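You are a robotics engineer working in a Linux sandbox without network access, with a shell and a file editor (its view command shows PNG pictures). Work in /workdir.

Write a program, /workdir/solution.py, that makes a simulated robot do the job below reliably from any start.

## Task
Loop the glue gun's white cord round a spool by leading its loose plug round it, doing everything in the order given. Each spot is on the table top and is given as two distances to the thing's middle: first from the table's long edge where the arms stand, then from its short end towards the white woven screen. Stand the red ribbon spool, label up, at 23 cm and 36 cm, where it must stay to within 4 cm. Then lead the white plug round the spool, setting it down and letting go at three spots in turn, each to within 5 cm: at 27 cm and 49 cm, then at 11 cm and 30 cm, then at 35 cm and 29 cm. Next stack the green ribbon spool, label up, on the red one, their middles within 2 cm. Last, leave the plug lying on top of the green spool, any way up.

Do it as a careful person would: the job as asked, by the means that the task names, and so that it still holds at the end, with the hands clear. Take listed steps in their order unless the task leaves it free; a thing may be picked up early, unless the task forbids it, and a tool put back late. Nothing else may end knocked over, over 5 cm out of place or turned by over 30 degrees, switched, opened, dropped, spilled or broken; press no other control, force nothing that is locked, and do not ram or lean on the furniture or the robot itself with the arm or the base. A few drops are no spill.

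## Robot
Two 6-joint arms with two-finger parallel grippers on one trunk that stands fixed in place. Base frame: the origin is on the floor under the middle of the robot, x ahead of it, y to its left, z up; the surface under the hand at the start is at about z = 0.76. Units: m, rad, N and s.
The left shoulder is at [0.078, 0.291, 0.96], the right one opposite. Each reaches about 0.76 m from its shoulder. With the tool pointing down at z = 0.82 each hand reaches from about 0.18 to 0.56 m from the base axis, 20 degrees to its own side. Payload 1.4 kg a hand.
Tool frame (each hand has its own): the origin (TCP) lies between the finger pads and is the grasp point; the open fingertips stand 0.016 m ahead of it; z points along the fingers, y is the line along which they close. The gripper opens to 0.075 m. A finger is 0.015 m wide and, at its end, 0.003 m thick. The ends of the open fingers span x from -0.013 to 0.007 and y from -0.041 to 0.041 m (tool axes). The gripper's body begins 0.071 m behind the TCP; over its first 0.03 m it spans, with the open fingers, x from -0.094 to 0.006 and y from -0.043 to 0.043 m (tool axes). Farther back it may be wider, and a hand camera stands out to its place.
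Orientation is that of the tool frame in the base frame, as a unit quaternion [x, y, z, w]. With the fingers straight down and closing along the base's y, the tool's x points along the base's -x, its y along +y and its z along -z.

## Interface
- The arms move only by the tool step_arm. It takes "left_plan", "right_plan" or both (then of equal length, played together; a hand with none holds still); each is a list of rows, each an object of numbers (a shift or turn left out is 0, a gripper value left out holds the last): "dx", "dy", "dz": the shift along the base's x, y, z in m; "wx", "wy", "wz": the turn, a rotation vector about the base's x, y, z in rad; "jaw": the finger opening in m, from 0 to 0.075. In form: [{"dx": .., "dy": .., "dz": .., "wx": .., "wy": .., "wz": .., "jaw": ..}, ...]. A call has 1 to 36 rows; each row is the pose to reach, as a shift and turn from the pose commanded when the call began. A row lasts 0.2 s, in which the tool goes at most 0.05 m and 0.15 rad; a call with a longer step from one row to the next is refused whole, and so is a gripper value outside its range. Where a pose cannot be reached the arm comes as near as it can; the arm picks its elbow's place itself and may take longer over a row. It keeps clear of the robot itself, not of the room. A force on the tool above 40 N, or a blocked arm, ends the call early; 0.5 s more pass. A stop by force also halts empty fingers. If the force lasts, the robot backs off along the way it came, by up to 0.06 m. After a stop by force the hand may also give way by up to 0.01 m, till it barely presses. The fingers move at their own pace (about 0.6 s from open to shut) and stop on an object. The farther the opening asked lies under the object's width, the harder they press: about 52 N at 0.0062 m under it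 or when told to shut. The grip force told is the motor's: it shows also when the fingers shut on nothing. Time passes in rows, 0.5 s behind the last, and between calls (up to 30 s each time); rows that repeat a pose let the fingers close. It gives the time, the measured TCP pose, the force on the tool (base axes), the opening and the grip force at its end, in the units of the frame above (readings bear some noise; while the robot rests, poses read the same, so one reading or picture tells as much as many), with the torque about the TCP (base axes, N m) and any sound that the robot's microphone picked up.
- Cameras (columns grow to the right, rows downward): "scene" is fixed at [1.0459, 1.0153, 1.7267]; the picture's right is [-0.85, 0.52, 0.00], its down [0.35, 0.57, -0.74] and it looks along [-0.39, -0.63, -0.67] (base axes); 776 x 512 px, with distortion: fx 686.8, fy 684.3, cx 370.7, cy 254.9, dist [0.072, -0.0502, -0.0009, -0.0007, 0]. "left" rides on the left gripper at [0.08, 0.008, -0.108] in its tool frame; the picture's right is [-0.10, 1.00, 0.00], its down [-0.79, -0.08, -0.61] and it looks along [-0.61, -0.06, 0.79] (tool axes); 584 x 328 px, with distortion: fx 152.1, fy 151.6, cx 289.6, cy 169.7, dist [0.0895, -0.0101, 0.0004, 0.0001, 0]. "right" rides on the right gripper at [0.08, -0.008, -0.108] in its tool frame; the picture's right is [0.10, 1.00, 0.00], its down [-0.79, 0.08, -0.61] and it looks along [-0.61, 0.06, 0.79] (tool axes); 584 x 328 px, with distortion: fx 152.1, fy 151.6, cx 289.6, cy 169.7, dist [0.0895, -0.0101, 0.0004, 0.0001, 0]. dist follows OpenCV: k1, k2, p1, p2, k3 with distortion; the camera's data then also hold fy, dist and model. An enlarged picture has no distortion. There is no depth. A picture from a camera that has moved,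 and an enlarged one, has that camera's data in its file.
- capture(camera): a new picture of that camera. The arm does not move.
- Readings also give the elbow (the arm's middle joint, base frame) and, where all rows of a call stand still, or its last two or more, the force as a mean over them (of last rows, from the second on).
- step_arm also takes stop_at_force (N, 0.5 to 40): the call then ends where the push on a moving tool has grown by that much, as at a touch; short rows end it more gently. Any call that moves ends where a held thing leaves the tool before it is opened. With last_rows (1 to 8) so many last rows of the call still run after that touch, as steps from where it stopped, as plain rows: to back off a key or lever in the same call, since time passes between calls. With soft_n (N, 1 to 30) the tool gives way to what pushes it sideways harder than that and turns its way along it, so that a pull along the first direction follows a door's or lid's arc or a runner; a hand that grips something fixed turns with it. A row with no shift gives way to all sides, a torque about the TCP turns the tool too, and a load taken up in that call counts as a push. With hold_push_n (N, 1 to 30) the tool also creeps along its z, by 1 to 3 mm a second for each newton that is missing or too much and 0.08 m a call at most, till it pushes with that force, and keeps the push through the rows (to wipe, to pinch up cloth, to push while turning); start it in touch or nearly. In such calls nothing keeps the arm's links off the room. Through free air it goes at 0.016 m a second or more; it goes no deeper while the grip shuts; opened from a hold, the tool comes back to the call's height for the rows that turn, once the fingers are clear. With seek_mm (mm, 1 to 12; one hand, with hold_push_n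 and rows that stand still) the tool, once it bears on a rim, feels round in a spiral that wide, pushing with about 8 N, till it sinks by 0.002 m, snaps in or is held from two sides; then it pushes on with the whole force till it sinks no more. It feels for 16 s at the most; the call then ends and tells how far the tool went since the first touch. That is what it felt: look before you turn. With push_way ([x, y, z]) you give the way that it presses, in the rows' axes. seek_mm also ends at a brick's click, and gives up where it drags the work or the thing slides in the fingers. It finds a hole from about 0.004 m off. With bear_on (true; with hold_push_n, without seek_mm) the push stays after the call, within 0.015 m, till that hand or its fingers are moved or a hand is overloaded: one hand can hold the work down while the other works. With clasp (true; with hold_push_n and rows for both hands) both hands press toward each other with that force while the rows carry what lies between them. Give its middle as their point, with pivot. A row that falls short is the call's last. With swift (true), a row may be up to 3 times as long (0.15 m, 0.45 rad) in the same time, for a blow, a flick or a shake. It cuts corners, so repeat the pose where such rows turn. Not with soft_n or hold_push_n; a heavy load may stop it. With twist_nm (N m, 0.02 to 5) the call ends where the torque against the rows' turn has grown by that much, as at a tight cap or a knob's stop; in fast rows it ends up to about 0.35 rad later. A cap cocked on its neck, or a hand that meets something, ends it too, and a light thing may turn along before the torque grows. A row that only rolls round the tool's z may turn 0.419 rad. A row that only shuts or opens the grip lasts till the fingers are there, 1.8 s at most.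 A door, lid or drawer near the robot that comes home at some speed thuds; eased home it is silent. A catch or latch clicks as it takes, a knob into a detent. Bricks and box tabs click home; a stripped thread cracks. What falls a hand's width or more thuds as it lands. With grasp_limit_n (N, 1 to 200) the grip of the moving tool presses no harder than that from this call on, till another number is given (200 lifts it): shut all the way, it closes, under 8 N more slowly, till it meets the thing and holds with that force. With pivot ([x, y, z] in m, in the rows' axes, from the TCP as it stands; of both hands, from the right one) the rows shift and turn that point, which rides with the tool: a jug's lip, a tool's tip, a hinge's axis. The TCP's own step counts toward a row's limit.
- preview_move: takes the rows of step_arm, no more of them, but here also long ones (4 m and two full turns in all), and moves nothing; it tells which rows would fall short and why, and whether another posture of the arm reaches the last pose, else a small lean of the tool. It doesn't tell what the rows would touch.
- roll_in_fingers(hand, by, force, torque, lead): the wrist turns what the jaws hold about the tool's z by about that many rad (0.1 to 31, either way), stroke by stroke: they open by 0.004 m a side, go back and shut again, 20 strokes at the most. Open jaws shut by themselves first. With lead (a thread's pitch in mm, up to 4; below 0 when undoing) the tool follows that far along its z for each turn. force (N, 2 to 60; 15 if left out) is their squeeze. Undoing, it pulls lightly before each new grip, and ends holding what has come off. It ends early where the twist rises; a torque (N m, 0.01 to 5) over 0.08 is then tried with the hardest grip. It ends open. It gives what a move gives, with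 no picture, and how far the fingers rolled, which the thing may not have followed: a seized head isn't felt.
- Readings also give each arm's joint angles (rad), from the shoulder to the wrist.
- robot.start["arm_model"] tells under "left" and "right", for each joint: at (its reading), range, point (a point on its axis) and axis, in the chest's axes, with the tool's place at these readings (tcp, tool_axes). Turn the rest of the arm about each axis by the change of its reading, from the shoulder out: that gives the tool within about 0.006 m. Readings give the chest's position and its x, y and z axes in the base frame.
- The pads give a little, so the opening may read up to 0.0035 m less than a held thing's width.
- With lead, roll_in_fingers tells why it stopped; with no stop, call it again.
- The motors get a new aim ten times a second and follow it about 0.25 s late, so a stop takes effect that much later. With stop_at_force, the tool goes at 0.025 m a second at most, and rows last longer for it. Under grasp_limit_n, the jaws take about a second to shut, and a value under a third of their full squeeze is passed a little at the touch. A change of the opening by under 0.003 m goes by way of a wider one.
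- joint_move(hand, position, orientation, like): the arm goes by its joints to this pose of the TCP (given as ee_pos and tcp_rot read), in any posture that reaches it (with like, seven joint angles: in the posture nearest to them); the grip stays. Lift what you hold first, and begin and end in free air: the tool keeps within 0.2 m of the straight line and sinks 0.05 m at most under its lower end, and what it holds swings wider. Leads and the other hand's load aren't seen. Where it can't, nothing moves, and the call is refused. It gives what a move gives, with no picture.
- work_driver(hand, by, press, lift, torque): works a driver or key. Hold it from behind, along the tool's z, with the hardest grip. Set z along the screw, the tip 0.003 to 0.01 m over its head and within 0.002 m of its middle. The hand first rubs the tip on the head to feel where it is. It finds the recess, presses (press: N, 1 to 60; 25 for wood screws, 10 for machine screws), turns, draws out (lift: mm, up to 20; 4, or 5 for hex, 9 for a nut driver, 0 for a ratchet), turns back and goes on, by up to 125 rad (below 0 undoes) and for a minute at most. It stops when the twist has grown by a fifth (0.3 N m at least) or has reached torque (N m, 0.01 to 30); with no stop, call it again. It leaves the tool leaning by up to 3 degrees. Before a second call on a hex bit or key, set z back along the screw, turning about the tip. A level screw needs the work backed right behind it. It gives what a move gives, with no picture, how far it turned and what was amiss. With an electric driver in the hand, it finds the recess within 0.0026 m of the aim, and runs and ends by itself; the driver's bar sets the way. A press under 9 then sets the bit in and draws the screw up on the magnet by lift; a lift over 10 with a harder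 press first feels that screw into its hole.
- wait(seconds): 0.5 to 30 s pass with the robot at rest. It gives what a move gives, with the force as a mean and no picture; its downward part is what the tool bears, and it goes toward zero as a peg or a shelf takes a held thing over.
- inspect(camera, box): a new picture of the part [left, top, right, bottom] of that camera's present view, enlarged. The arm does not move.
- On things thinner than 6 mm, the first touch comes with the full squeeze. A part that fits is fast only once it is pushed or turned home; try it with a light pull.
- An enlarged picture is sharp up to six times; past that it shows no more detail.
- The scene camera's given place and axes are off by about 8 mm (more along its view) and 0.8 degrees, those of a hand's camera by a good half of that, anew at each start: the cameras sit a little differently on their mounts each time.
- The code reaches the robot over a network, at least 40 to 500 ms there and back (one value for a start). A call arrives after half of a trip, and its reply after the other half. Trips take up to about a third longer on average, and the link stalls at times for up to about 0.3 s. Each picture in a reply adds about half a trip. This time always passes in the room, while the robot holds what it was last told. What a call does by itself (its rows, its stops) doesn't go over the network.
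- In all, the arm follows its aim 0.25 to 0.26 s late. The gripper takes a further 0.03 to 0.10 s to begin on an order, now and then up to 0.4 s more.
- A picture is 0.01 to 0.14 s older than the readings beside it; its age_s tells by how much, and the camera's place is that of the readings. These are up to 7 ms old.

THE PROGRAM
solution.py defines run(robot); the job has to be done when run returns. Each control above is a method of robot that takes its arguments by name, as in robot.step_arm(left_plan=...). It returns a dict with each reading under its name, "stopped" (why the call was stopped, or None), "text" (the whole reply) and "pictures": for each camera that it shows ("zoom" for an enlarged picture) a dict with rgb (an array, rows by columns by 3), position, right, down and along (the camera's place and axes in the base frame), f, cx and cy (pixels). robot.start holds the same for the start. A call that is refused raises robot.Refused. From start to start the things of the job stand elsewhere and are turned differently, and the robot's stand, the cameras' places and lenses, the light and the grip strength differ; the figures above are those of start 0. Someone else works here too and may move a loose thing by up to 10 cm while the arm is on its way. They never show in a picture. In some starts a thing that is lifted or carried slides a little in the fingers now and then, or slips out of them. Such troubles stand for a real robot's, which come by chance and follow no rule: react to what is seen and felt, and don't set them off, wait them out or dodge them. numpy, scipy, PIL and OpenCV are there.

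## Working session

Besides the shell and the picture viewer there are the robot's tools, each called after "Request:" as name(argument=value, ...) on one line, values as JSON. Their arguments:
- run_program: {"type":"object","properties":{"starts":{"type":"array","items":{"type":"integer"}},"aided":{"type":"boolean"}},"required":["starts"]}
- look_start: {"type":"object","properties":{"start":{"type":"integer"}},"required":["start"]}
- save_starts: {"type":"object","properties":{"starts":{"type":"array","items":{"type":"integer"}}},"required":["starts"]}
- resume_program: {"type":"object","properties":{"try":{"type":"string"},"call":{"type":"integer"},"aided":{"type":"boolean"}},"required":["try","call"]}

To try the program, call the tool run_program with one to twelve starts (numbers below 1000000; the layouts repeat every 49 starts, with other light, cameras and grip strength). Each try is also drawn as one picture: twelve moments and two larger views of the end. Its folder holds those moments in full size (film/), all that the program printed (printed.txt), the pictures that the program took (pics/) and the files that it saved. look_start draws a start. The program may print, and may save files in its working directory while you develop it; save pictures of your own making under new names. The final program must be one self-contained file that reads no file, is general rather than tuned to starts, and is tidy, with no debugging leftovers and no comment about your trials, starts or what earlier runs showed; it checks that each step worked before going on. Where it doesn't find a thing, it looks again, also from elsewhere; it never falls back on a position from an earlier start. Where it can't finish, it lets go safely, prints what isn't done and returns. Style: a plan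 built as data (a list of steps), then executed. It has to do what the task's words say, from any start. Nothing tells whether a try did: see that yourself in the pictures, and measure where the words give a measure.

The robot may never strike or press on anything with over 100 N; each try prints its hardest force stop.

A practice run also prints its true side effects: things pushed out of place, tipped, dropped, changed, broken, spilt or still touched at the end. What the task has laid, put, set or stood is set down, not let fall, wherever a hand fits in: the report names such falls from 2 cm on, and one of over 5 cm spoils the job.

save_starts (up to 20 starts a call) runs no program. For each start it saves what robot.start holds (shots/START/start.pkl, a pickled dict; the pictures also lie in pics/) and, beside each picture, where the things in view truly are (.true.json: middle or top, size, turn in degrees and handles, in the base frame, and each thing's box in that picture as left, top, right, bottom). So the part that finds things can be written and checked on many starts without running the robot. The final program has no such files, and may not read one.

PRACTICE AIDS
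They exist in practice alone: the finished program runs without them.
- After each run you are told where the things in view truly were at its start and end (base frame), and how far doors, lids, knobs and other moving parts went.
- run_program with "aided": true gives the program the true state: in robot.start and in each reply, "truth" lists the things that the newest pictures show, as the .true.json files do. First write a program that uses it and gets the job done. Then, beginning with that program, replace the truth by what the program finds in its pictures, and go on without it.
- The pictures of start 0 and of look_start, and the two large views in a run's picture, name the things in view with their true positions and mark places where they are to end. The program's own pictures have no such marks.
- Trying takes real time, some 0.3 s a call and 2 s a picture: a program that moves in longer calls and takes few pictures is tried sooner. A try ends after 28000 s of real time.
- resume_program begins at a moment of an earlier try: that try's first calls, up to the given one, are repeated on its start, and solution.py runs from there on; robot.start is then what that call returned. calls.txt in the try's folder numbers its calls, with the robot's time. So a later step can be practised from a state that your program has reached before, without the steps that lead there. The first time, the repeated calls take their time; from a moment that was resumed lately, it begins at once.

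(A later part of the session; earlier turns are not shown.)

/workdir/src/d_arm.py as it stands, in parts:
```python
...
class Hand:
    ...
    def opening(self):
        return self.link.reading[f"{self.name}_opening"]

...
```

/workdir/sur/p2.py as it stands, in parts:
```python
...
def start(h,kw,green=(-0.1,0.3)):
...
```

```bash
cd /workdir; cut -c1-190 runs/046_start810013/log.txt | sed -n 1,150p
```

```text
origin [0.43 0.09 0.76]
STEP check how the hand cameras sit call 0
shifts right [[ 1.3109 -4.4774 -2.2337]
 [ 1.3126 -4.7232 -2.2368]
 [ 1.7735 -4.384  -2.5297]]
shifts left [[5.6927 5.9197 1.5695]
 [6.0201 6.4187 1.7541]
 [6.0546 6.3451 1.2432]]
STEP measure the table call 22
corner [0.1953 0.4605 0.76  ] -0.648
goal error [-0.9  0.8  0. ]
STEP find the spools and the plug call 33
   spool green r [-13.9 -25.7   3.1] 1.25 err [-0.1  0.9 -0.3] i 12 call 40
   spool red r [  8.4 -17.6   3.6] 1.26 err [0.1 0.8 0.2] i 15 call 45
   FIND 0.59 [ 25.  -10.6   3. ] 47/12/13 el52 | [ 24.5 -11.6   2. ] 49.0 0 i 16 call 48
   FIND 0.42 [ 25.1 -10.5   2.8] 47/14/15 el52 | [ 24.5 -11.6   2. ] 49.0 0 i 16 call 48
     heights 12.0 -1.0 5.0 miss 0.0008 [0.5877 0.4348]
     heights -25.0 -38.0 -30.0 miss 0.0009 [0.4197 0.3225]
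   PLUG 0.51 [ 25.5 -11.    3. ] 48/8/8 el36 | [ 24.5 -11.6   2. ] 49.0 0 i 17 call 51
   PLUG 0.27 [ 24.4 -11.2   4.2] 48/9/8 el35 | [ 24.5 -11.6   2. ] 49.0 0 i 17 call 51
STEP stand the green spool between the hands call 51
PLAN green right 4.5837
   spool green r [-14.  -26.    3.3] 1.23 err [-0.2  0.6 -0.1] i 18 call 54
   spool green r [-14.  -26.2   3.3] 1.23 err [-0.2  0.4 -0.1] i 19 call 58
  at [0.002  0.0022 0.0008] [ 0.001  -0.0008 -0.0001]
  opening 0.0688
  down 0.002 -0.0156 r 0.4643 [13.7  7.3  5.2  2.4  3.6  0.2  0.3]
   spool green r [-7.7 -2.9  3.8] 1.26 err [-0.4  0.8  0.4] i 20 call 72
STEP match the hands' measures call 72
   spool green r [-7.6 -2.6  3.8] 1.27 err [-0.3  1.1  0.4] i 21 call 74
   spool green l [-7.3 -5.7  3.5] 1.16 err [ 0.  -2.   0.1] i 22 call 79
   spool green l [-7.3 -5.7  3.5] 1.17 err [ 0.  -2.   0.1] i 23 call 80
bias [ 0.0016 -0.0151  0.    ] [-0.0016  0.0151  0.    ]
STEP stand the green spool out of the cord's way call 80
PLAN green left 0.0
   spool green l [-7.9 -4.   3.7] 1.24 err [-0.6 -0.3  0.3] i 24 call 82
   spool green l [-8.  -3.9  3.7] 1.23 err [-0.7 -0.2  0.3] i 25 call 86
  at [ 0.0039 -0.004  -0.0005] [ 0.0008 -0.0004  0.    ]
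  opening 0.0684
  down 0.0013 -0.0114 r 0.3857 [11.2  5.3  4.1  3.7  1.7  0.4]
   spool green l [ 0.8 28.9  3.6] 1.23 err [0.1 2.  0.2] i 26 call 100
STEP stand the red spool at its spot call 100
PLAN red right 22.9183
   spool red r [  8.5 -19.1   3.6] 1.26 err [ 0.2 -0.7  0.2] i 27 call 105
   spool red r [  8.5 -19.6   3.7] 1.31 err [ 0.2 -1.2  0.3] i 28 call 109
   spool red r [  8.5 -19.6   3.7] 1.31 err [ 0.2 -1.2  0.3] i 29 call 112
  at [0.0016 0.0006 0.0002] [-0.0019 -0.0004  0.0008]
  opening 0.0692
  down 0.0062 -0.0132 r 0.5491 [12.9  7.9  4.9  1.5  0.3]
   spool red r [-0.9  1.1  4.2] 1.37 err [-0.1 -0.8  0.8] i 30 call 125
red plug [ 24.5 -11.6   2. ] 49.0 0 [-0.8  1.9  1.7] [ 0.7 26.9  1.7] call 126 t 190.1
STEP lead the plug to the first spot call 126
   FIND 0.70 [ 25.  -12.4   3.5] 47/7/-3 el55 | [ 24.5 -11.6   2. ] 49.0 0 i 32 call 129
     heights 13.0 6.0 9.0 miss 0.002 [0.7026 0.6147]
   PLUG 0.66 [ 25.8 -12.4   3. ] 48/4/-0 el45 | [ 24.5 -11.6   2. ] 49.0 0 i 33 call 132
  plan left 3.5157 [-46. -46. -29.  -9.]
  plan right 1.1256 [-52.  -6. -11.  -0.]
   TRACK 0.19 [ 26.7 -10.8   3. ] 55/11/7 el20 | [ 24.5 -11.6   2. ] 49.0 0 i 34 call 135
  down 0.0101 -0.0254 r 0.6955 [12.3  7.6  0.5  0.1  0.9  0.4  0.3]
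   TRACK 0.14 [ 26.7 -10.4   3.9] 55/12/1 el1 | [ 24.5 -11.6   2. ] 49.0 0 i 35 call 146
  opening 0.0292 [ 0.0004 -0.0022  0.0044] level 0.0163
   INHAND grip [ 2.9  1.3 -0.1] 49.0 0 0.0292 i 36
   STOP step_arm stopped in row 6 (right hand): the held thing left the tool; the commanded pose is now the measured one
   WAY 0 r [ 23.7 -11.8   7.1] off [2.7 0.9 1.1] 1 0.0
   HELD [ 23.7 -11.8   7.1] 0.0
s1.h plug [ 25.6 -14.2   2. ] 56.0 1 [-0.8  1.9  1.7] [ 0.7 26.9  1.7] call 152 t 237.5
   FIND 0.65 [ 26.3 -14.8   3.1] 55/6/-3 el56 | [ 25.6 -14.2   2. ] 56.0 1 i 38 call 157
     heights 13.0 1.0 5.0 miss 0.0003 [0.6479 0.3216]
   PLUG 0.48 [ 26.8 -15.1   3. ] 54/4/-2 el38 | [ 25.6 -14.2   2. ] 56.0 1 i 39 call 160
  miss [-0.2385  0.0283 -0.    ]
  plan left 4.6557 [-40. -46. -46.  -9.]
  plan right 1.1563 [-52. -11. -11.  -0.]
   TRACK 0.19 [ 27.  -14.5   3.5] 64/7/4 el19 | [ 25.6 -14.2   2. ] 56.0 1 i 40 call 163
  down 0.0014 -0.0332 r 0.6865 [11.2  7.   1.   0.2  0.2  1.6  2.1  0.9  1.8  1.3  0.7]
   TRACK 0.37 [ 25.8 -15.3   3.7] 61/-4/1 el-2 | [ 25.6 -14.2   2. ] 56.0 1 i 41 call 178
  opening 0.004 [0.0033 0.0037 0.0126] level 0.0093
   FIND 0.70 [ 23.4 -16.7   3.5] 38/3/-2 el58 | [ 22.9 -16.    2. ] 39.0 2 i 42 call 185
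     heights 14.0 5.0 1.0 miss 0.0005 [0.7039 0.3338]
   PLUG 0.52 [ 24.  -16.8   3. ] 38/2/0 el50 | [ 22.9 -16.    2. ] 39.0 2 i 43 call 188
  miss [-0.2098  0.0458 -0.    ]
  plan left 3.4063 [-46. -29. -34. -17.]
  plan right 0.6428 [-52. -11.  11.  -0.]
   TRACK 0.18 [ 23.7 -16.8   3.8] 42/-5/2 el20 | [ 22.9 -16.    2. ] 39.0 2 i 44 call 191
  down -0.0058 -0.0558 r 0.651 [20.5 22.1  2.2  1.1  2.   1.6  2.1  1.9  1.4  2.1  2.4  1.5  2.6  1.3  2.3  1.4  0.4]
   TRACK 0.33 [ 23.8 -15.5   4. ] 33/-6/1 el-6 | [ 21.8 -15.6   2. ] 37.0 3 i 45 call 211
  opening 0.0036 [0.008  0.0076 0.0134] level 0.0033
   FIND 0.49 [ 20.1 -15.6   3.4] 28/-1/2 el60 | [ 19.6 -15.1   2. ] 28.0 4 i 46 call 221
     heights 12.0 5.0 8.0 miss 0.0008 [0.4953 0.3199]
   PLUG 0.41 [ 20.5 -15.8   3. ] 26/1/3 el54 | [ 19.6 -15.1   2. ] 28.0 4 i 47 call 224
  miss [-0.1754  0.0351 -0.    ]
  plan left 1.8463 [-52. -17. -17.  -9.]
  plan right 0.5731 [-40. -11. -11.  -0.]
   TRACK 0.32 [ 21.5 -15.5   2.5] 32/8/5 el32 | [ 19.6 -15.1   2. ] 28.0 4 i 48 call 227
  down 0.0099 -0.0242 r 0.6303 [13.2  7.5  1.9  0.3  0.4  0.5  0.2]
   TRACK 0.36 [ 20.4 -16.5   3.4] 32/-0/1 el14 | [ 19.8 -15.2   2. ] 32.0 4 i 49 call 237
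  opening 0.0296 [-0.0011 -0.0002 -0.0033] level 0.0133
   INHAND grip [0.4 1.5 1. ] 18.0 14 0.0296 i 50
   WAY 0 r [ 20.  -16.6   6.4] off [0.3 0.1 1. ] 1 0.0296
   WAY 1 r [  6.7 -13.6   4.9] off [0.  0.2 0.7] 1 0.0296
   WAY 2 r [ -4.3 -14.4   5.2] off [0.  0.2 0.5] 1 0.0296
   WAY 3 r [  1.5 -12.7   4.9] off [ 0.2 -0.1 -0.3] 1 0.0296
   INHAND over [0.5 1.2 1.4] 15.0 8 0.0296 i 51
  down 0.0061 -0.0107 r 0.475 [9.7 2.3 3.  0.1 0.5]
   HELD [  2.1 -12.3   3.5] 0.03
s1.h plug [  2.3 -11.    2.1] 15.0 6 [-0.8  1.9  1.7] [ 0.7 26.9  1.7] call 254 t 397.7
   FIND 0.64 [  5.9 -12.1   2.5] 51/-21/-29 el74 | [  5.9 -12.    2.1] 67.0 39 i 53 call 260
     heights 6.0 -3.0 2.0 miss 0.0026 [0.6381 0.5251]
   PLUG 0.58 [  6.1 -12.2   2.8] 51/-24/-30 el63 | [  5.9 -12.    2.1] 67.0 39 i 54 call 263
  miss [-0.0316 -0.0004 -0.    ]
  plan left 0.6728 [ 11.  11. -11.  17.]
  plan right 0.1553 [-11.  -0. -11.  -0.]
   TRACK 0.48 [  6.7 -11.5   1.7] 54/-14/-30 el55 | [  5.9 -12.    2.1] 67.0 39 i 55 call 266
  down 0.0015 -0.0197 r 0.5215 [13.5  7.7  4.1  3.4  3.7  0.2  0.3  0.3]
   TRACK 0.49 [  6.5 -12.2   2.3] 53/-18/-27 el45 | [  5.9 -12.    2.1] 67.0 39 i 56 call 277
  opening 0.034 [ 0.     -0.0024 -0.0009] level 0.0023
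   INHAND grip [-0.2  0.7  0.5] 63.0 39 0.034 i 57
   WAY 0 r [  6.5 -12.7   5.5] off [-0.1 -0.1 -0.3] 0 0.034
   WAY 1 r [ -0.1 -12.7   3.9] off [-0.1  0.2  0.6] 1 0.034
   WAY 2 r [  1.7 -12.2   5.2] off [-0.1 -0.3 -0.7] 1 0.034
   INHAND over [-0.2  0.6  0.8] 61.0 31 0.034 i 58
  down -0.0005 -0.0154 r 0.4726 [14.4  6.3  3.7  3.8  4.   2.8  0.3  0.3]
   HELD [  1.7 -12.6   2.8] 0.034
s1.h plug [  1.5 -12.    2. ] 61.0 31 [-0.8  1.9  1.7] [ 0.7 26.9  1.7] call 298 t 462.6
   FIND 0.80 [  1.3 -11.9   2.8] 50/-21/-26 el70 | [  1.5 -12.    2.1] 63.0 36 i 60 call 304
     heights 8.0 -0.0 -1.0 miss 0.0021 [0.7973 0.6259]
   PLUG 0.71 [  1.6 -12.    2.8] 48/-24/-29 el71 | [  1.5 -12.    2.1] 63.0 36 i 61 call 307
  miss [ 0.0138 -0.0022 -0.    ]
s1 plug [  1.5 -12.    2.1] 63.0 36 [-0.8  1.9  1.7] [ 0.7 26.9  1.7] call 308 t 482.1
STEP lead the plug to the second spot call 308
  plan left 0.3771 [  0.  -0. -11.  -0.]
  plan right 0.317 [-29.  -0.  -6.  17.]
   TRACK 0.53 [  1.4 -12.1   3.2] 51/-24/-25 el42 | [  1.5 -12.    2.1] 63.0 36 i 63 call 311
  down -0.0021 -0.0172 r 0.4776 [11.7  3.   2.7  2.1  4.7  3.5  0.3  0.2  0.3]
   TRACK 0.27 [  1.6 -12.1   3. ] 52/-20/-25 el24 | [  1.5 -12.    2.1] 63.0 36 i 64 call 323
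  opening 0.0336 [ 0.0009  0.001  -0.0022] level 0.0045
   INHAND grip [0.1 0.5 0.5] 60.0 33 0.0336 i 65
   WAY 0 r [  1.5 -12.6  20. ] off [0.2 0.  0.8] 1 0.0292
   WAY 1 r [-11.1  -8.2  20. ] off [-0.1 -0.   0.5] 1 0.0292
   WAY 2 r [-17.8   8.5  18.7] off [-0.2  0.3 -0.2] 0 0.0292
   WAY 3 r [-13.8   7.2  14.7] off [0.2 0.1 0.8] 1 0.0292
   WAY 4 r [-13.4   6.9   5.2] off [ 0.1 -0.1 -0.7] 0 0.0292
   INHAND over [1.2 0.4 2.2] 43.0 24 0.0292 i 66
  down 0.0175 -0.0228 r 0.5278 [17.5 14.8  0.   0. ]
   HELD [-13.2   7.4   4.5] 0.029
s2.h plug [-13.5   7.8   2. ] 43.0 23 [-0.8  1.9  1.7] [ 0.7 26.9  1.7] call 338 t 527.1
   FIND 0.61 [-14.1   8.    2.6] 43/-27/-8 el66 | [-13.6   7.7   2.1] 41.0 23 i 68 call 344
     heights 12.0 -2.0 0.0 miss 0.002 [0.6068 0.5787]
   PLUG 0.59 [-13.5   7.8   2.9] 42/-18/-7 el63 | [-13.6   7.7   2.1] 41.0 23 i 69 call 347
  miss [ 0.0073 -0.0092 -0.    ]
s2 plug [-13.6   7.7   2.1] 41.0 23 [-0.8  1.9  1.7] [ 0.7 26.9  1.7] call 348 t 548.6
```

View /workdir/runs/046_start810013/film.png

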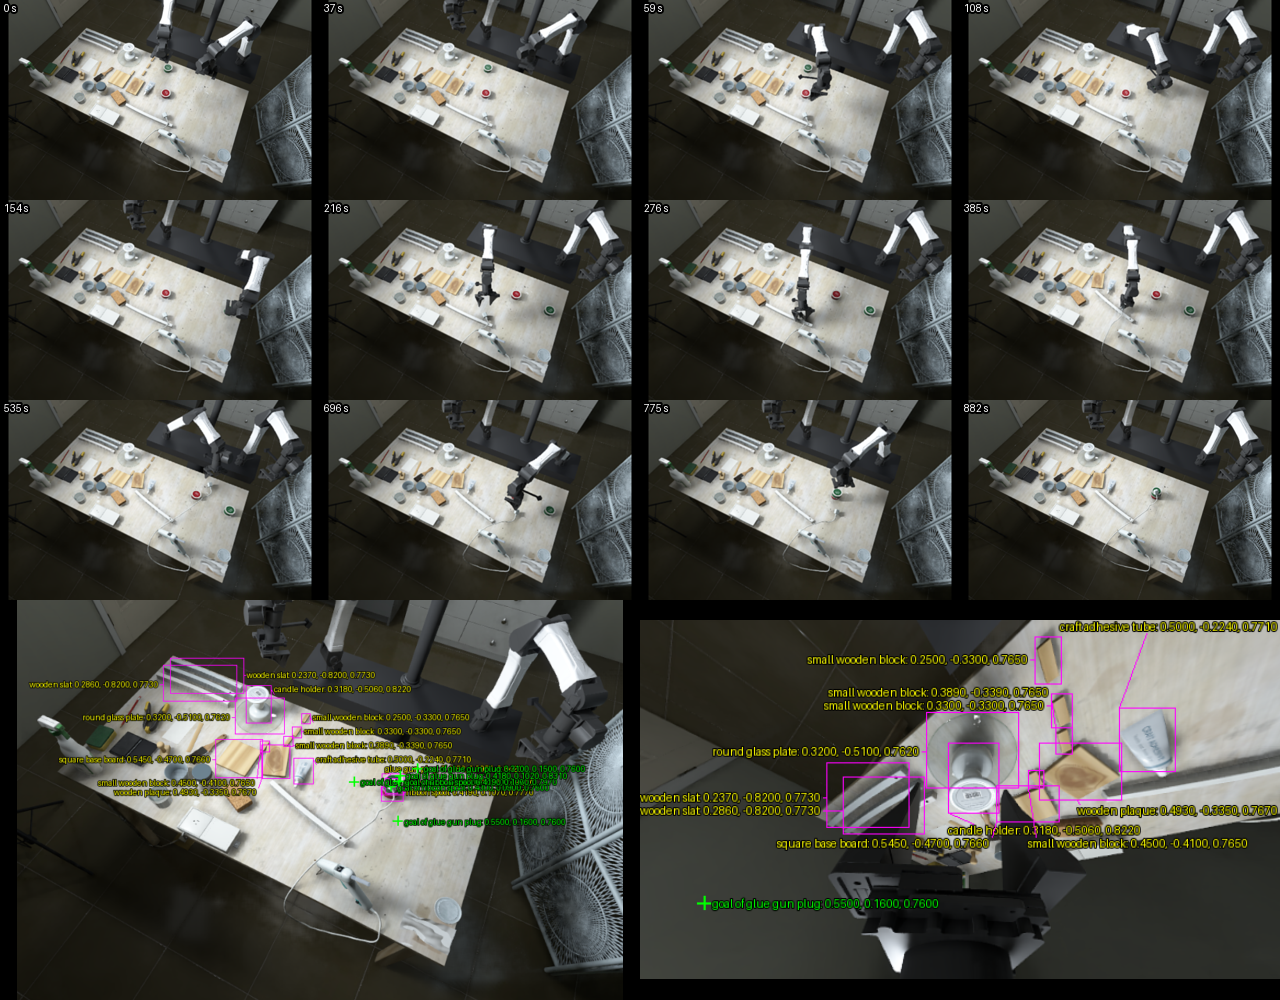

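```bash
cd /workdir; cat > dev/g1.py <<'E'
import glob,re,sys,numpy as np
R=[]
for f in sorted(glob.glob('/workdir/runs/0[34]*/log.txt')):
    n=f.split('/')[-2]
    if int(n[:3])<int(sys.argv[1]): continue
    t=re.sub(r'[ ]+',' ',open(f).read()).replace('[ ','[').replace(' ]',']')
    if 'STEP lead the plug to the first' not in t or '| [' not in t: continue
    L=t.split('STEP lead the plug to the first')[1].split('STEP')[0]
    m=re.search(r'opening (\S+) \[(.*?)\] level (\S+)\n(.*)',L)
    if not m: continue
    head=L[:m.start()]
    tr=re.findall(r'TRACK (\S+) \[(.*?)\] \S+ el(\S+) \| \[(.*?)\]',head)[-2:]
    pl=re.findall(r'PLUG (\S+) \[(.*?)\]',head)[-1]
    dn=re.findall(r'down (\S+) (\S+) r (\S+)',head)
    V=lambda s:np.array(s.split(),float)
    ih=re.search(r'INHAND grip \[(.*?)\]',m[4])
    held=re.search(r'HELD \[.*?\] (\S+)',L[m.end():])
    plans=re.findall(r'plan (\w+) (\S+) \[(.*?)\]',head)[-2:]
    best=min(plans,key=lambda p:float(p[1]))
    ok=float(m[1])>0.018 and held and float(held[1])>0.018
    R.append((int(n.split('start')[1])%49,n,f"{best[0][0]} lean {V(best[2])[0]:4.0f} r {float(dn[-1][2]):.2f} lvl {1e3*float(m[3]):4.0f} op {1e3*float(m[1]):3.0f} tr "+' '.join(f"{a}/el{c:>3}/{np.round(V(b)-V(pl[1]),1)[:2]}" for a,b,c,d in tr)+f" in [{ih[1] if ih else ''}] {'' if ok else 'FAIL'}"))
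for r in sorted(R): print(*r)
E
python3 dev/g1.py 37 | awk '{print}' | cut -c1-170
```

```text
0 038_start102900 r lean   52 r 0.64 lvl   13 op  29 tr 0.18/el 21/[-0.6  0.7] -0.02/el -5/[-1.6 -0.2] in [2.1 0.4 0.7] 
0 038_start600005 r lean   52 r 0.63 lvl   13 op  29 tr 0.21/el 21/[-0.8  0.5] -0.01/el -4/[-1.9 -0.5] in [1.9 0.5 0.6] 
1 038_start600006 r lean   52 r 0.64 lvl    3 op  29 tr 0.12/el 20/[-0.4  0. ] 0.00/el -9/[-1.5  0.1] in [1. 1.1 -0.1] 
2 038_start600007 r lean  -52 r 0.71 lvl   -3 op  33 tr 0.30/el 22/[1.9 2.3] 0.24/el  0/[1.  1.6] in [-0.1 0.1 0.] 
2 039_start5000 r lean  -52 r 0.71 lvl   -3 op  33 tr 0.35/el 21/[0.7 1.1] 0.22/el -1/[1.1 1.7] in [-0.1 0.1 -0.] 
2 039_start600007 r lean  -52 r 0.71 lvl   -3 op  33 tr 0.30/el 22/[1.9 2.5] 0.22/el  1/[1.  1.8] in [-0.1 0.2 0.2] FAIL
2 043_start800025 r lean  -52 r 0.71 lvl   -4 op  29 tr 0.40/el 21/[0.4 0.5] 0.01/el -4/[0.5 0.5] in [-0.7 -0. 0.2] 
3 039_start700017 r lean  -46 r 0.60 lvl   10 op  30 tr 0.46/el 25/[-0.1  0. ] 0.28/el  0/[-1.  -0.1] in [1.8 0.7 0.7] 
6 044_start800029 r lean  -46 r 0.65 lvl   -5 op  29 tr 0.29/el 27/[1.4 0.5] 0.18/el -1/[2.2 0.7] in [1.2 0. -0.7] 
6 046_start800029 r lean  -46 r 0.65 lvl   -6 op  30 tr 0.33/el 28/[1.4 0.6] 0.11/el -0/[2.7 0.9] in [0.9 0. -1.1] 
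10 039_start700024 r lean  -34 r 0.59 lvl   -1 op  29 tr 0.46/el 39/[0.4 0.3] 0.14/el 15/[1.1 0.8] in [0.9 -0.7 0.3] 
10 044_start800033 r lean  -34 r 0.59 lvl   -1 op  30 tr 0.40/el 38/[0.4 0.3] 0.23/el 14/[0.3 0.7] in [-0.7 -0.9 0.5] 
10 046_start800033 r lean  -34 r 0.59 lvl   -1 op  30 tr 0.39/el 38/[0.5 0.4] 0.26/el 14/[0.5 0.8] in [0. -0.9 0.2] 
12 038_start122512 r lean  -52 r 0.67 lvl    3 op  30 tr 0.32/el 22/[0.  1.1] -0.01/el -3/[-0.8  0.7] in [0.7 -0.4 -0.4] 
14 038_start147014 l lean  -57 r 0.71 lvl   12 op  34 tr 0.43/el 15/[-1.2  0.1] 0.40/el -6/[-1.6  0.5] in [0.7 -0.8 1.6] 
14 044_start800037 l lean  -57 r 0.72 lvl   13 op  35 tr 0.28/el 16/[-0.1 -1.4] 0.35/el -2/[-1.2  0.3] in [1.3 -1.3 0.5] 
17 039_start700031 r lean  -57 r 0.73 lvl  -16 op  36 tr 0.26/el 16/[0.  0.4] 0.15/el -4/[1.4 1.1] in [-1.9 -1. 0.3] 
18 038_start196018 r lean   29 r 0.58 lvl    3 op  29 tr 0.47/el 41/[-0.3  0.1] 0.19/el 20/[-0.2 -0.1] in [0.1 0.8 1.2] 
18 044_start800041 r lean   29 r 0.59 lvl    3 op  30 tr 0.60/el 41/[0.8 0.9] 0.10/el 19/[0.6 0.7] in [0.9 0.6 0.7] 
24 039_start700038 r lean  -11 r 0.50 lvl    1 op  30 tr 0.59/el 56/[0.7 0.7] 0.26/el 39/[0.5 0.2] in [0.5 0.3 0.4] 
25 046_start67890 r lean   57 r 0.72 lvl   -2 op  33 tr 0.61/el 20/[1.  1.4] 0.23/el -4/[-0.1 -0.1] in [0.3 0.4 0.7] 
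29 042_start800003 l lean  -34 r 0.59 lvl  -10 op  29 tr 0.34/el 41/[ 0.3 -0.8] 0.29/el 12/[ 1.  -1.8] in [0.1 -0.1 -0.4] 
29 045_start810048 l lean  -40 r 0.60 lvl  -12 op  29 tr 0.22/el 36/[ 0.3 -0.9] 0.36/el  5/[ 0.6 -1.9] in [0.1 -0.2 -0.2] 
29 045_start810097 l lean  -34 r 0.59 lvl  -11 op  29 tr 0.34/el 40/[ 0.4 -0.8] 0.27/el 14/[ 1.1 -2. ] in [0.2 -0.2 -0.7] 
31 039_start700045 r lean  -52 r 0.69 lvl    6 op  30 tr 0.54/el 20/[-0.8 -0.1] 0.35/el -5/[-0.8  0. ] in [0.1 0.1 0.9] 
37 038_start294037 l lean   34 r 0.58 lvl   11 op  29 tr 0.38/el 35/[ 1.1 -0.1] 0.13/el 18/[-0.4  0.7] in [-0.5 -0.6 1.1] 
38 039_start700003 r lean   46 r 0.65 lvl    4 op  28 tr 0.19/el 27/[2.3 0.7] -0.12/el  2/[2.1 0.1] in [2. 0.8 -0.6] 
39 039_start700053 r lean   52 r 0.67 lvl    9 op  29 tr 0.22/el 20/[0.4 1.6] 0.15/el -3/[-1.2 -0.4] in [1.2 -0.2 0.1] 
41 043_start800015 l lean  -52 r 0.67 lvl  -12 op  29 tr 0.20/el 22/[ 1.5 -0.2] 0.10/el -3/[ 2.1 -0.1] in [-0.6 -0.5 -1.1] 
41 045_start810011 l lean  -52 r 0.68 lvl  -12 op  30 tr 0.18/el 25/[ 1.8 -0.1] 0.22/el -3/[3.9 0.4] in [-0.6 0.3 -1.8] 
41 045_start810060 l lean  -52 r 0.68 lvl  -12 op  30 tr 0.25/el 23/[ 1.8 -0.2] 0.16/el -5/[4.4 0.5] in [0.1 0.4 -1.] 
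43 041_start800017 r lean  -52 r 0.69 lvl   16 op   4 tr 0.20/el 22/[0.9 1.6] 0.09/el  4/[0.9 2.1] in [] FAIL
43 041_start800066 r lean  -52 r 0.68 lvl    9 op  30 tr 0.20/el 20/[-0.6  0.3] 0.17/el -2/[-0.9 -0.3] in [-0.8 1.5 1.4] 
43 042_start800017 r lean  -52 r 0.68 lvl   16 op  33 tr 0.22/el 21/[-0.3  0.5] 0.25/el  2/[-0.8 -0.3] in [1. 1.3 1.2] 
43 042_start800066 r lean  -52 r 0.69 lvl   17 op  32 tr 0.22/el 20/[1.2 1.9] 0.15/el  2/[0.1 0.6] in [2. 1.5 0.1] 
43 042_start800115 r lean  -52 r 0.70 lvl   17 op  30 tr 0.20/el 20/[1.1 1.7] 0.15/el  3/[0.3 0.8] in [2.6 1.5 -0.1] 
43 042_start800164 r lean  -52 r 0.68 lvl   16 op  30 tr 0.19/el 19/[-0.9  0.2] 0.16/el -0/[-1.2 -0.3] in [0.5 1.4 1.5] 
43 043_start800115 r lean  -52 r 0.69 lvl   17 op  29 tr 0.15/el 20/[0.4 1.2] 0.18/el  2/[-1.  -0.2] in [1.1 1.4 1.2] 
43 043_start800164 r lean  -52 r 0.68 lvl   16 op  33 tr 0.22/el 19/[-0.8  0.2] 0.23/el -0/[-1.1 -0.3] in [0.7 1.5 1.6] 
43 044_start800017 r lean  -52 r 0.69 lvl   17 op  33 tr 0.20/el 21/[1.  1.7] 0.15/el  4/[-0.8 -0.2] in [0. 1.7 0.7] 
43 044_start800066 r lean  -52 r 0.69 lvl   17 op  32 tr 0.21/el 20/[0.5 1.4] 0.21/el -1/[0.5 1.6] in [1.7 1.3 0.2] 
43 045_start800115 r lean  -52 r 0.70 lvl   17 op  30 tr 0.19/el 19/[1.2 1.9] 0.17/el  3/[0.3 0.7] in [2.7 1.6 -0.1] 
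43 045_start810013 r lean  -52 r 0.68 lvl    9 op  33 tr 0.20/el 20/[-0.7  0.2] 0.03/el -2/[-1.4 -0.7] in [0.6 1.4 0.8] 
43 045_start810062 r lean  -52 r 0.69 lvl   17 op  29 tr 0.18/el 19/[1.1 1.8] 0.22/el -1/[-0.7  0. ] in [0. 1.6 0.8] 
43 045_start810111 r lean  -52 r 0.69 lvl   16 op  32 tr 0.26/el 21/[0.9 1.7] 0.18/el  1/[0.  0.4] in [0.5 1.6 0.3] 
43 046_start800017 r lean  -52 r 0.69 lvl   16 op  33 tr 0.25/el 21/[1.1 1.6] 0.15/el  3/[0.1 0.5] in [0.7 1.3 0.5] 
43 046_start800066 r lean  -52 r 0.70 lvl   16 op   4 tr 0.20/el 20/[1.4 2.4] 0.24/el  1/[1.4 1.7] in [] FAIL
43 046_start800164 r lean  -52 r 0.68 lvl    9 op  29 tr 0.20/el 20/[-0.8  0.4] 0.16/el -1/[-1.1 -0.2] in [-0.1 1.4 1.3] 
43 046_start810013 r lean  -52 r 0.70 lvl   16 op  29 tr 0.19/el 20/[0.9 1.6] 0.14/el  1/[0.9 2. ] in [2.9 1.3 -0.1] FAIL
43 046_start810062 r lean  -52 r 0.70 lvl   16 op   4 tr 0.20/el 19/[1.1 1.8] 0.16/el -2/[1.  1.1] in [] FAIL
43 046_start810111 r lean  -52 r 0.69 lvl   17 op  33 tr 0.28/el 21/[1.  1.5] 0.12/el  1/[0.  0.3] in [0.3 1.7 0.5] 
45 038_start600001 r lean  -52 r 0.64 lvl   10 op  29 tr 0.18/el 24/[-0.4  0.4] 0.11/el -3/[-1.4 -0.3] in [1.4 -0.4 0.7] 
45 039_start700010 r lean  -52 r 0.63 lvl   10 op  29 tr 0.32/el 20/[-0.8 -0.4] -0.02/el -5/[-1.3  0. ] in [1.2 -0.4 0.3] 
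45 043_start800019 r lean  -52 r 0.63 lvl   10 op  29 tr 0.35/el 22/[-1.  -0.6] 0.09/el -5/[-1.4 -0.3] in [1.2 -0.4 0.8] 
45 044_start800019 r lean  -52 r 0.63 lvl   10 op  29 tr 0.35/el 22/[-0.8 -0.4] 0.06/el -7/[-1.5 -0.1] in [1.2 -0.4 1.1] 
45 044_start800068 r lean  -52 r 0.63 lvl   10 op  30 tr 0.38/el 21/[-0.8 -0.5] 0.11/el -7/[-1.5 -0.4] in [1.5 -0.4 1.2] 
46 038_start600002 l lean  -34 r 0.56 lvl   -5 op  29 tr 0.66/el 84/[-0.3  0.6] 0.30/el 79/[-0.2  0.8] in [-1. 0.2 -0.8] 
46 039_start600002 l lean  -34 r 0.56 lvl   -4 op  29 tr 0.73/el 84/[-0.1  0.6] 0.39/el 79/[-0.1  0.9] in [-1.3 0.2 -0.6] 
47 038_start600003 l lean  -46 r 0.65 lvl    9 op  30 tr 0.32/el 27/[-0.2 -0.2] 0.44/el  3/[-1.1  0.1] in [1.5 1.1 0.3] 
47 039_start700061 l lean  -46 r 0.65 lvl    9 op  30 tr 0.23/el 26/[-0.4 -0.2] 0.49/el  1/[-1.3  0.2] in [1.3 0.9 0.5] 
47 043_start800021 l lean  -52 r 0.65 lvl    6 op  30 tr 0.26/el 22/[-0.4  0.1] 0.38/el -3/[-1.3  0. ] in [1.5 0.7 0.1] 
47 045_start810017 l lean  -46 r 0.65 lvl    9 op  29 tr 0.25/el 25/[-0.2 -0.3] 0.55/el  1/[-1.3  0.3] in [1.9 0.9 0.4] 
47 045_start810066 l lean  -46 r 0.65 lvl    9 op  30 tr 0.25/el 23/[-0.2 -0.2] 0.52/el  3/[-1.2  0.2] in [1.2 1. 0.5] 
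47 046_start600003 l lean  -46 r 0.65 lvl   10 op  30 tr 0.27/el 26/[-0.5  0. ] 0.44/el  4/[-1.2  0.1] in [1.2 0.9 0.8] 
48 038_start600004 l lean  -46 r 0.66 lvl    6 op  30 tr 0.34/el 24/[ 0.2 -0.9] 0.30/el  2/[-0.4 -0.2] in [0.6 -0.6 0.4] 
```

```bash
cd /workdir; for f in runs/046*/log.txt; do echo $f $(grep -c "robot's body" $f) grips $(grep -c "opening.*level" $f) stops $(grep -c STOP $f); grep -A2 "opening 0.04[4-9].*level\|opening 0.05.*level" $f | cut -c1-110; done; python3 dev/lay5.py '046*'; sed -n '/STEP lay/,$p' runs/046_start810111/log.txt | cut -c1-150
```

```text
runs/046_start600003/log.txt 0 grips 5 stops 1
runs/046_start67890/log.txt 0 grips 5 stops 0
  opening 0.0444 [-0.0007  0.0007  0.0002] level -0.0029
  opening 0.0372 [ 0.006  -0.0014  0.0146] level -0.0029
   INHAND grip [1.  0.7 1.4] 174.0 34 0.0372 i 73
runs/046_start800017/log.txt 0 grips 4 stops 0
runs/046_start800029/log.txt 0 grips 6 stops 0
  opening 0.0469 [-0.0037 -0.0007 -0.0017] level 0.0004
  opening 0.0379 [ 0.0004 -0.0006  0.0107] level 0.0004
   INHAND grip [-0.7 -0.1  1.8] 51.0 57 0.0379 i 46
--
  opening 0.047 [-0.0078  0.0008 -0.0022] level -0.0015
  opening 0.0379 [-0.0034  0.0018  0.0059] level -0.0015
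   INHAND grip [-0.8 -0.   1.4] 12.0 54 0.0379 i 72
runs/046_start800033/log.txt 1 grips 7 stops 0
  opening 0.0462 [-0.0014 -0.0014  0.0011] level 0.0006
  opening 0.0416 [0.0001 0.0019 0.0075] level 0.0006
   INHAND grip [-0.1 -0.6  1.6] 43.0 75 0.0416 i 45
--
  opening 0.0462 [ 0.0001 -0.0007 -0.0004] level 0.0002
  opening 0.0462 [-0.002   0.      0.0061] level 0.0002
   INHAND grip [-0.5 -0.8  1.3] 52.0 65 0.0462 i 53
   WAY 0 r [  5.2 -12.8  20.5] off [-0.   0.   0.1] 1 0.0462
runs/046_start800066/log.txt 0 grips 6 stops 0
runs/046_start800164/log.txt 0 grips 6 stops 0
runs/046_start810013/log.txt 0 grips 10 stops 1
  opening 0.0448 [-0.008   0.0021 -0.0024] level 0.0055
  opening 0.0376 [0.0003 0.0043 0.0019] level 0.0055
   INHAND grip [ 1.5 -1.3  1. ] 12.0 39 0.0376 i 103
runs/046_start810062/log.txt 0 grips 6 stops 0
runs/046_start810111/log.txt 0 grips 8 stops 0
  opening 0.049 [ 0.0002  0.0022 -0.0011] level 0.0055
  opening 0.0428 [ 0.0024 -0.0004  0.0148] level 0.0055
   INHAND grip [ 1.5 -0.6  2.2] 51.0 75 0.0428 i 99
 6 046_800029 y  20 p/r -17/ -59 t 47 op38 held [ 0.4 -0.5] -> -36/ -34 t 50 dy  19 rest [ 1.3 -1.3] 8.6 
10 046_800033 y 164 p/r  -2/ -74 t 92 op39 held [ 1.1  0.4] -> -26/ -84 t 90 dy -60 rest [-0.9  0.2] 8.8 
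25 046_67890  y-173 p/r -13/ -13 t 34 op37 held [-0.6 -0.8] -> -41/ -90 t 90 dy  39 rest [ 0.5 -0.2] 9.0 
43 046_800017 y  44 p/r -19/ -48 t 33 op35 held [-0.6 -0.2] -> -47/ -18 t 49 dy   6 rest [ 1.0 -0.4] 8.3 
43 046_800066 y  26 p/r -19/ -44 t 22 op29 held [ 0.4 -0.1] -> -50/  -8 t 50 dy  26 rest [ 2.3 -1.6] 8.2 !
43 046_800164 y  53 p/r -17/ -30 t 19 op44 held [-0.5 -0.4] -> -49/ -21 t 49 dy   8 rest [ 0.8 -1.3] 8.3 
43 046_810013 y  36 p/r -19/ -38 t 34 op38 held [-1.3 -0.4] -> -50/  -8 t 50 dy  14 rest [ 0.9 -1.8] 8.2 
43 046_810062 y  45 p/r -18/ -47 t 41 op36 held [-1.5 -0.2] -> -38/ -21 t 37 dy   0 rest [-0.9 -0.5] 8.7 
43 046_810111 y 106 p/r -17/ -52 t 85 op22 held [-0.8 -1.6] ->   ?/   ? t 90 dy -17 rest [ 1.7 -4.1] 2.0 !!
47 046_600003 y -86 p/r -24/  47 t 37 op36 held [-1.9  0.6] -> -33/   4 t 35 dy  20 rest [-0.9  0.5] 8.5 
STEP lay the plug on the green spool call 307
  plan left 0.4799 [-23. -11. -11.  -0.]
  plan right 3.8722 [-52. -11.  29.  -0.]
   spool green l [-0.5  1.6  7.3] 1.30 err [0.1 0.1 0.5] i 70 call 310
   TRACK 0.39 [13.3  7.7  2.5] 3/-17/-57 el45 | [11.6  6.4  1.9] 34.0 56 i 71 call 313
  down 0.0004 -0.0198 r 0.527 [12.9  4.3  3.5  4.5  2.5  0.5  0.4  0.7  0.4]
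   TRACK 0.44 [11.9  8.   2.8] 6/-19/-52 el32 | [11.6  6.4  1.9] 34.0 56 i 72 call 325
  opening 0.0217 [-0.0131  0.0019 -0.0034] level 0.0054
   INHAND grip [-1.8 -1.6  1.6] 103.0 98 0.0217 i 73
   WAY 0 l [11.9  7.3 19.5] off [ 0.1 -0.1 -0.2] 1 0.0217
   WAY 1 l [12.7  7.5 18.4] off [0.4 0.1 0.4] 1 0.0217
   WAY 2 l [-7.7  4.8 21.5] off [-0.2  0.1  0.3] 1 0.0217
   WAY 3 l [-1.6  1.7 12.9] off [ 0.3  0.1 -0.1] 0 0.0217
   WAY 4 l [-1.2  1.5 12.4] off [-0.1  0.3 -0.6] 1 0.0217
   INHAND over [-1.6 -1.6  1.2] 105.0 84 0.0217 i 74
  down -0.0093 -0.0143 r 0.4144 [8.6 4.2 3.5 4.2 4.1 3.  2.4 0.5 0.2]
   HELD [-1.2  1.5  9.2] 0.021
end.h plug [1.4 1.2 8.7] 106.0 85 [-0.8  1.8  1.7] [-0.4  1.5  5.1] call 347 t 581.4
   spool green l [-0.8  0.5  6.8] 1.21 err [ 0.3 -0.1  0. ] i 76 call 353
   spool green l [-1.7  0.9  8.1] 1.27 err [-0.6  0.3  1.3] i 77 call 356
   FOOT [0.5 0.2 0. ] [-1.1  1.3  3.4] [-1.1  0.6  6.8] i 78
   FIND -0.04 [ 1.  -3.1  3.2] 102/-57/35 el57 | [3.1 4.3 2. ] 89.0 90 i 79 call 360
   FIND -0.17 [-1.8  4.8  9.5] -69/0/-156 el67 | [3.1 4.3 2. ] 89.0 90 i 79 call 360
   spool green l [-0.4  1.   7.1] 1.24 err [0.7 0.4 0.3] i 80 call 361
  on top? [-0.0075  0.0053  0.0274] 0.8328 False 0.0
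   FIND -0.03 [-0.3  0.4  1.5] -63/50/-27 el65 | [3.1 4.3 2. ] 89.0 90 i 83 call 365
   FIND -0.11 [ 1.1  6.6 11. ] -86/2/-16 el66 | [3.1 4.3 2. ] 89.0 90 i 83 call 365
   FIND 0.57 [4.  5.2 1.8] 0/-13/-87 el67 | [3.1 4.3 2. ] 89.0 90 i 84 call 367
   FIND -0.05 [2.7 7.  7. ] -6/-9/-74 el66 | [3.1 4.3 2. ] 89.0 90 i 84 call 367
     heights 8.0 1.0 -3.0 miss 0.0052 [0.5853 0.5266]
   PLUG 0.56 [4.2 5.5 1.7] -0/-14/-90 el71 | [3.1 4.3 2. ] 89.0 90 i 85 call 370
  plan left 1.2717 [-11.  17.  -0.  -0.]
  plan right 6.5026 [-57.  11. -17.  60.]
   TRACK -0.10 [4.4 5.5 0.9] -12/-11/-106 el59 | [3.1 4.3 2. ] 89.0 90 i 86 call 373
   FIND 0.75 [3.8 6.  1.8] -1/-16/-88 el63 | [3.1 4.3 2. ] 89.0 90 i 87 call 376
   FIND 0.04 [1.9 8.  8.2] -179/17/3 el62 | [3.1 4.3 2. ] 89.0 90 i 87 call 376
   PLUG none i 88
     heights 7.0 -0.0 -0.0 miss 0.0028 [0.7459 0.5822]
   PLUG 0.66 [3.6 5.8 1.8] -1/-17/-87 el58 | [3.1 4.3 2. ] 89.0 90 i 89 call 382
  miss [ 0.0744  0.0169 -0.    ]
  plan left 1.6099 [-11.  29.  -0.  -0.]
  plan right 6.6323 [-57.  23. -34.  60.]
   TRACK -0.05 [4.7 6.  0.7] -5/-9/-98 el57 | [3.1 4.3 2. ] 89.0 90 i 90 call 385
  down -0.0008 -0.0169 r 0.4413 [12.1  5.8  3.5  4.6  3.4  0.7  0.4  0.3]
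   TRACK -0.18 [ 3.3  4.  -0.6] 39/-23/-70 el51 | [3.1 4.3 2. ] 89.0 90 i 91 call 397
  opening 0.0428 [-0.0006  0.0003  0.0002] level 0.0042
   INHAND grip [ 0.5 -0.9  0.8] 99.0 90 0.0428 i 92
   WAY 0 l [ 3.1  5.2 13.6] off [ 0.2 -0.3  1. ] 1 0.0428
   WAY 1 l [ 9.9  7.7 14.9] off [ 0.8 -0.2 -0.3] 1 0.0428
   WAY 2 l [11.2  7.3  5.2] off [-0.4  0.2 -0.6] 1 0.0428
   INHAND over [ 0.3 -1.2  0.9] 76.0 93 0.0428 i 93
  down 0.0011 -0.0161 r 0.4991 [14.   9.   3.8  4.3  3.5  0.5  0.8]
   HELD [11.1  7.2  2.9] 0.043
end.h plug [11.   6.   2.1] 76.0 92 [-1.2  0.9  1.7] [-1.3  0.2  5.1] call 416 t 720.5
   FIND 0.72 [15.7  6.3  2.9] 14/-13/-66 el64 | [15.3  5.5  1.8] 45.0 66 i 95 call 422
     heights 24.0 5.0 -8.0 miss 0.0051 [0.7197 0.6568]
   PLUG 0.60 [16.3  6.9  2.3] 14/-6/-62 el64 | [15.3  5.5  1.8] 45.0 66 i 96 call 425
  miss [-0.0522  0.0059 -0.    ]
  plan left 0.4078 [-23. -11.  -6.  -9.]
  plan right 6.2519 [-57.  29.  -0.  52.]
   TRACK 0.65 [16.8  6.9  2.2] 17/-4/-65 el45 | [15.3  5.5  1.8] 45.0 66 i 97 call 428
  down 0.0007 -0.0214 r 0.5624 [13.8  6.5  2.3  4.5  2.1  3.   0.3  0.5  0.4]
   TRACK 0.62 [15.3  7.4  2.7] 15/-11/-69 el33 | [15.3  5.5  1.8] 45.0 66 i 98 call 440
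  opening 0.049 [ 0.0002  0.0022 -0.0011] level 0.0055
  opening 0.0428 [ 0.0024 -0.0004  0.0148] level 0.0055
   INHAND grip [ 1.5 -0.6  2.2] 51.0 75 0.0428 i 99
   WAY 0 l [15.7  6.5  6.2] off [-0.2  0.1 -0.5] 1 0.0425
   WAY 1 l [8.3 7.8 4.2] off [-0.5  0.   0.3] 1 0.0425
   WAY 2 l [9.7 7.3 5. ] off [-0.1  0.3 -0.5] 1 0.0425
   INHAND over [ 1.3 -0.9  2.1] 46.0 71 0.0425 i 100
  down 0.0134 -0.0168 r 0.4912 [14.6 10.   0.4  0.8]
   HELD [9.9 7.3 4.2] 0.043
end.h plug [9.6 6.4 1.8] 45.0 71 [-1.2  0.9  1.7] [-1.3  0.2  5.1] call 461 t 793.2
   FIND 0.66 [10.8  7.   2.8] 22/-23/-56 el69 | [10.4  6.1  1.9] 54.0 59 i 102 call 467
     heights 19.0 4.0 -3.0 miss 0.0027 [0.6725 0.7996]
   PLUG 0.69 [11.2  7.5  2.5] 21/-15/-56 el67 | [10.4  6.1  1.9] 54.0 59 i 103 call 470
  miss [-0.001   0.0001 -0.    ]
  plan left 0.69 [ -6.  -0. -11.  -0.]
  plan right 3.7957 [-69.  63. -17.  -0.]
   spool green l [-1.2  0.6  6.9] 1.23 err [0.1 0.4 0.1] i 104 call 473
   TRACK 0.70 [11.6  7.8  1.9] 23/-15/-57 el59 | [10.4  6.1  1.9] 54.0 59 i 105 call 476
  down -0.0028 -0.0181 r 0.5118 [13.5  6.4  2.4  5.1  2.7  4.8  0.6  0.3  0.4]
   TRACK 0.48 [11.3  8.   1.5] 19/-15/-61 el50 | [10.4  6.1  1.9] 54.0 59 i 106 call 489
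  opening 0.0353 [-0.0008  0.0025 -0.0022] level 0.0004
   INHAND grip [ 1.6 -1.6  0.6] 50.0 58 0.0353 i 107
   WAY 0 l [ 6.6  8.4 18.4] off [ 4.3 -1.3  0.7] 7 0.0353
   WAY 1 l [ 6.7  8.1 17.5] off [ 3.4 -1.1  1. ] 6 0.0353
   WAY 2 l [-8.4  3.8 21.1] off [-0.3  0.   0.4] 0 0.0353
   WAY 3 l [-2.6  0.3 12.8] off [ 0.  -0.1 -0.3] 0 0.0353
   WAY 4 l [-2.3  0.1 12. ] off [-0.3  0.1 -0.5] 1 0.0353
   INHAND over [ 1.  -1.3  0.5] 44.0 47 0.0353 i 108
  down -0.0055 -0.0135 r 0.4117 [10.7  5.7  4.2  4.2  3.9  2.1  1.   0.8]
   HELD [-2.6  0.   9.3] 0.035
end.h plug [-3.  -1.6  8.8] 45.0 47 [-1.2  0.9  1.7] [-1.4  0.1  5.3] call 511 t 874.4
   spool green l [-1.4 -0.1  7.1] 0.84 err [ 0.1 -0.2  0.3] i 110 call 517
   spool green l [-1.8  0.2  7.7] 0.84 err [-0.3  0.1  0.9] i 111 call 520
   FOOT [0.6 0.3 0. ] [-1.2  0.9  3.4] [-1.5  0.1  6.8] i 112
   FIND 0.49 [-0.4 -3.8  3.6] 53/7/-53 el59 | [-2.5 -1.5  8.8] 50.0 41 i 113 call 524
   FIND 0.63 [-2.  -0.7  9.3] 25/-31/-49 el59 | [-2.5 -1.5  8.8] 50.0 41 i 113 call 524
     heights -20.0 -9.0 -19.0 miss 0.0006 [0.6258 0.23  ]
   PLUG none i 114
   PLUG 0.38 [-2.5 -0.8 10.2] 27/-29/-46 el59 | [-2.5 -1.5  8.8] 50.0 41 i 114 call 527
   spool green l [-1.4 -0.6  6.6] 0.88 err [ 0.1 -0.7 -0.2] i 115 call 528
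  on top? [-0.0113 -0.0021  0.0363] 0.8375 True 0.6709
end plug [-2.5 -1.5  8.8] 50.0 41 [-1.2  0.9  1.7] [-1.5  0.1  5.1] call 533 t 923.4
RESULT done
```

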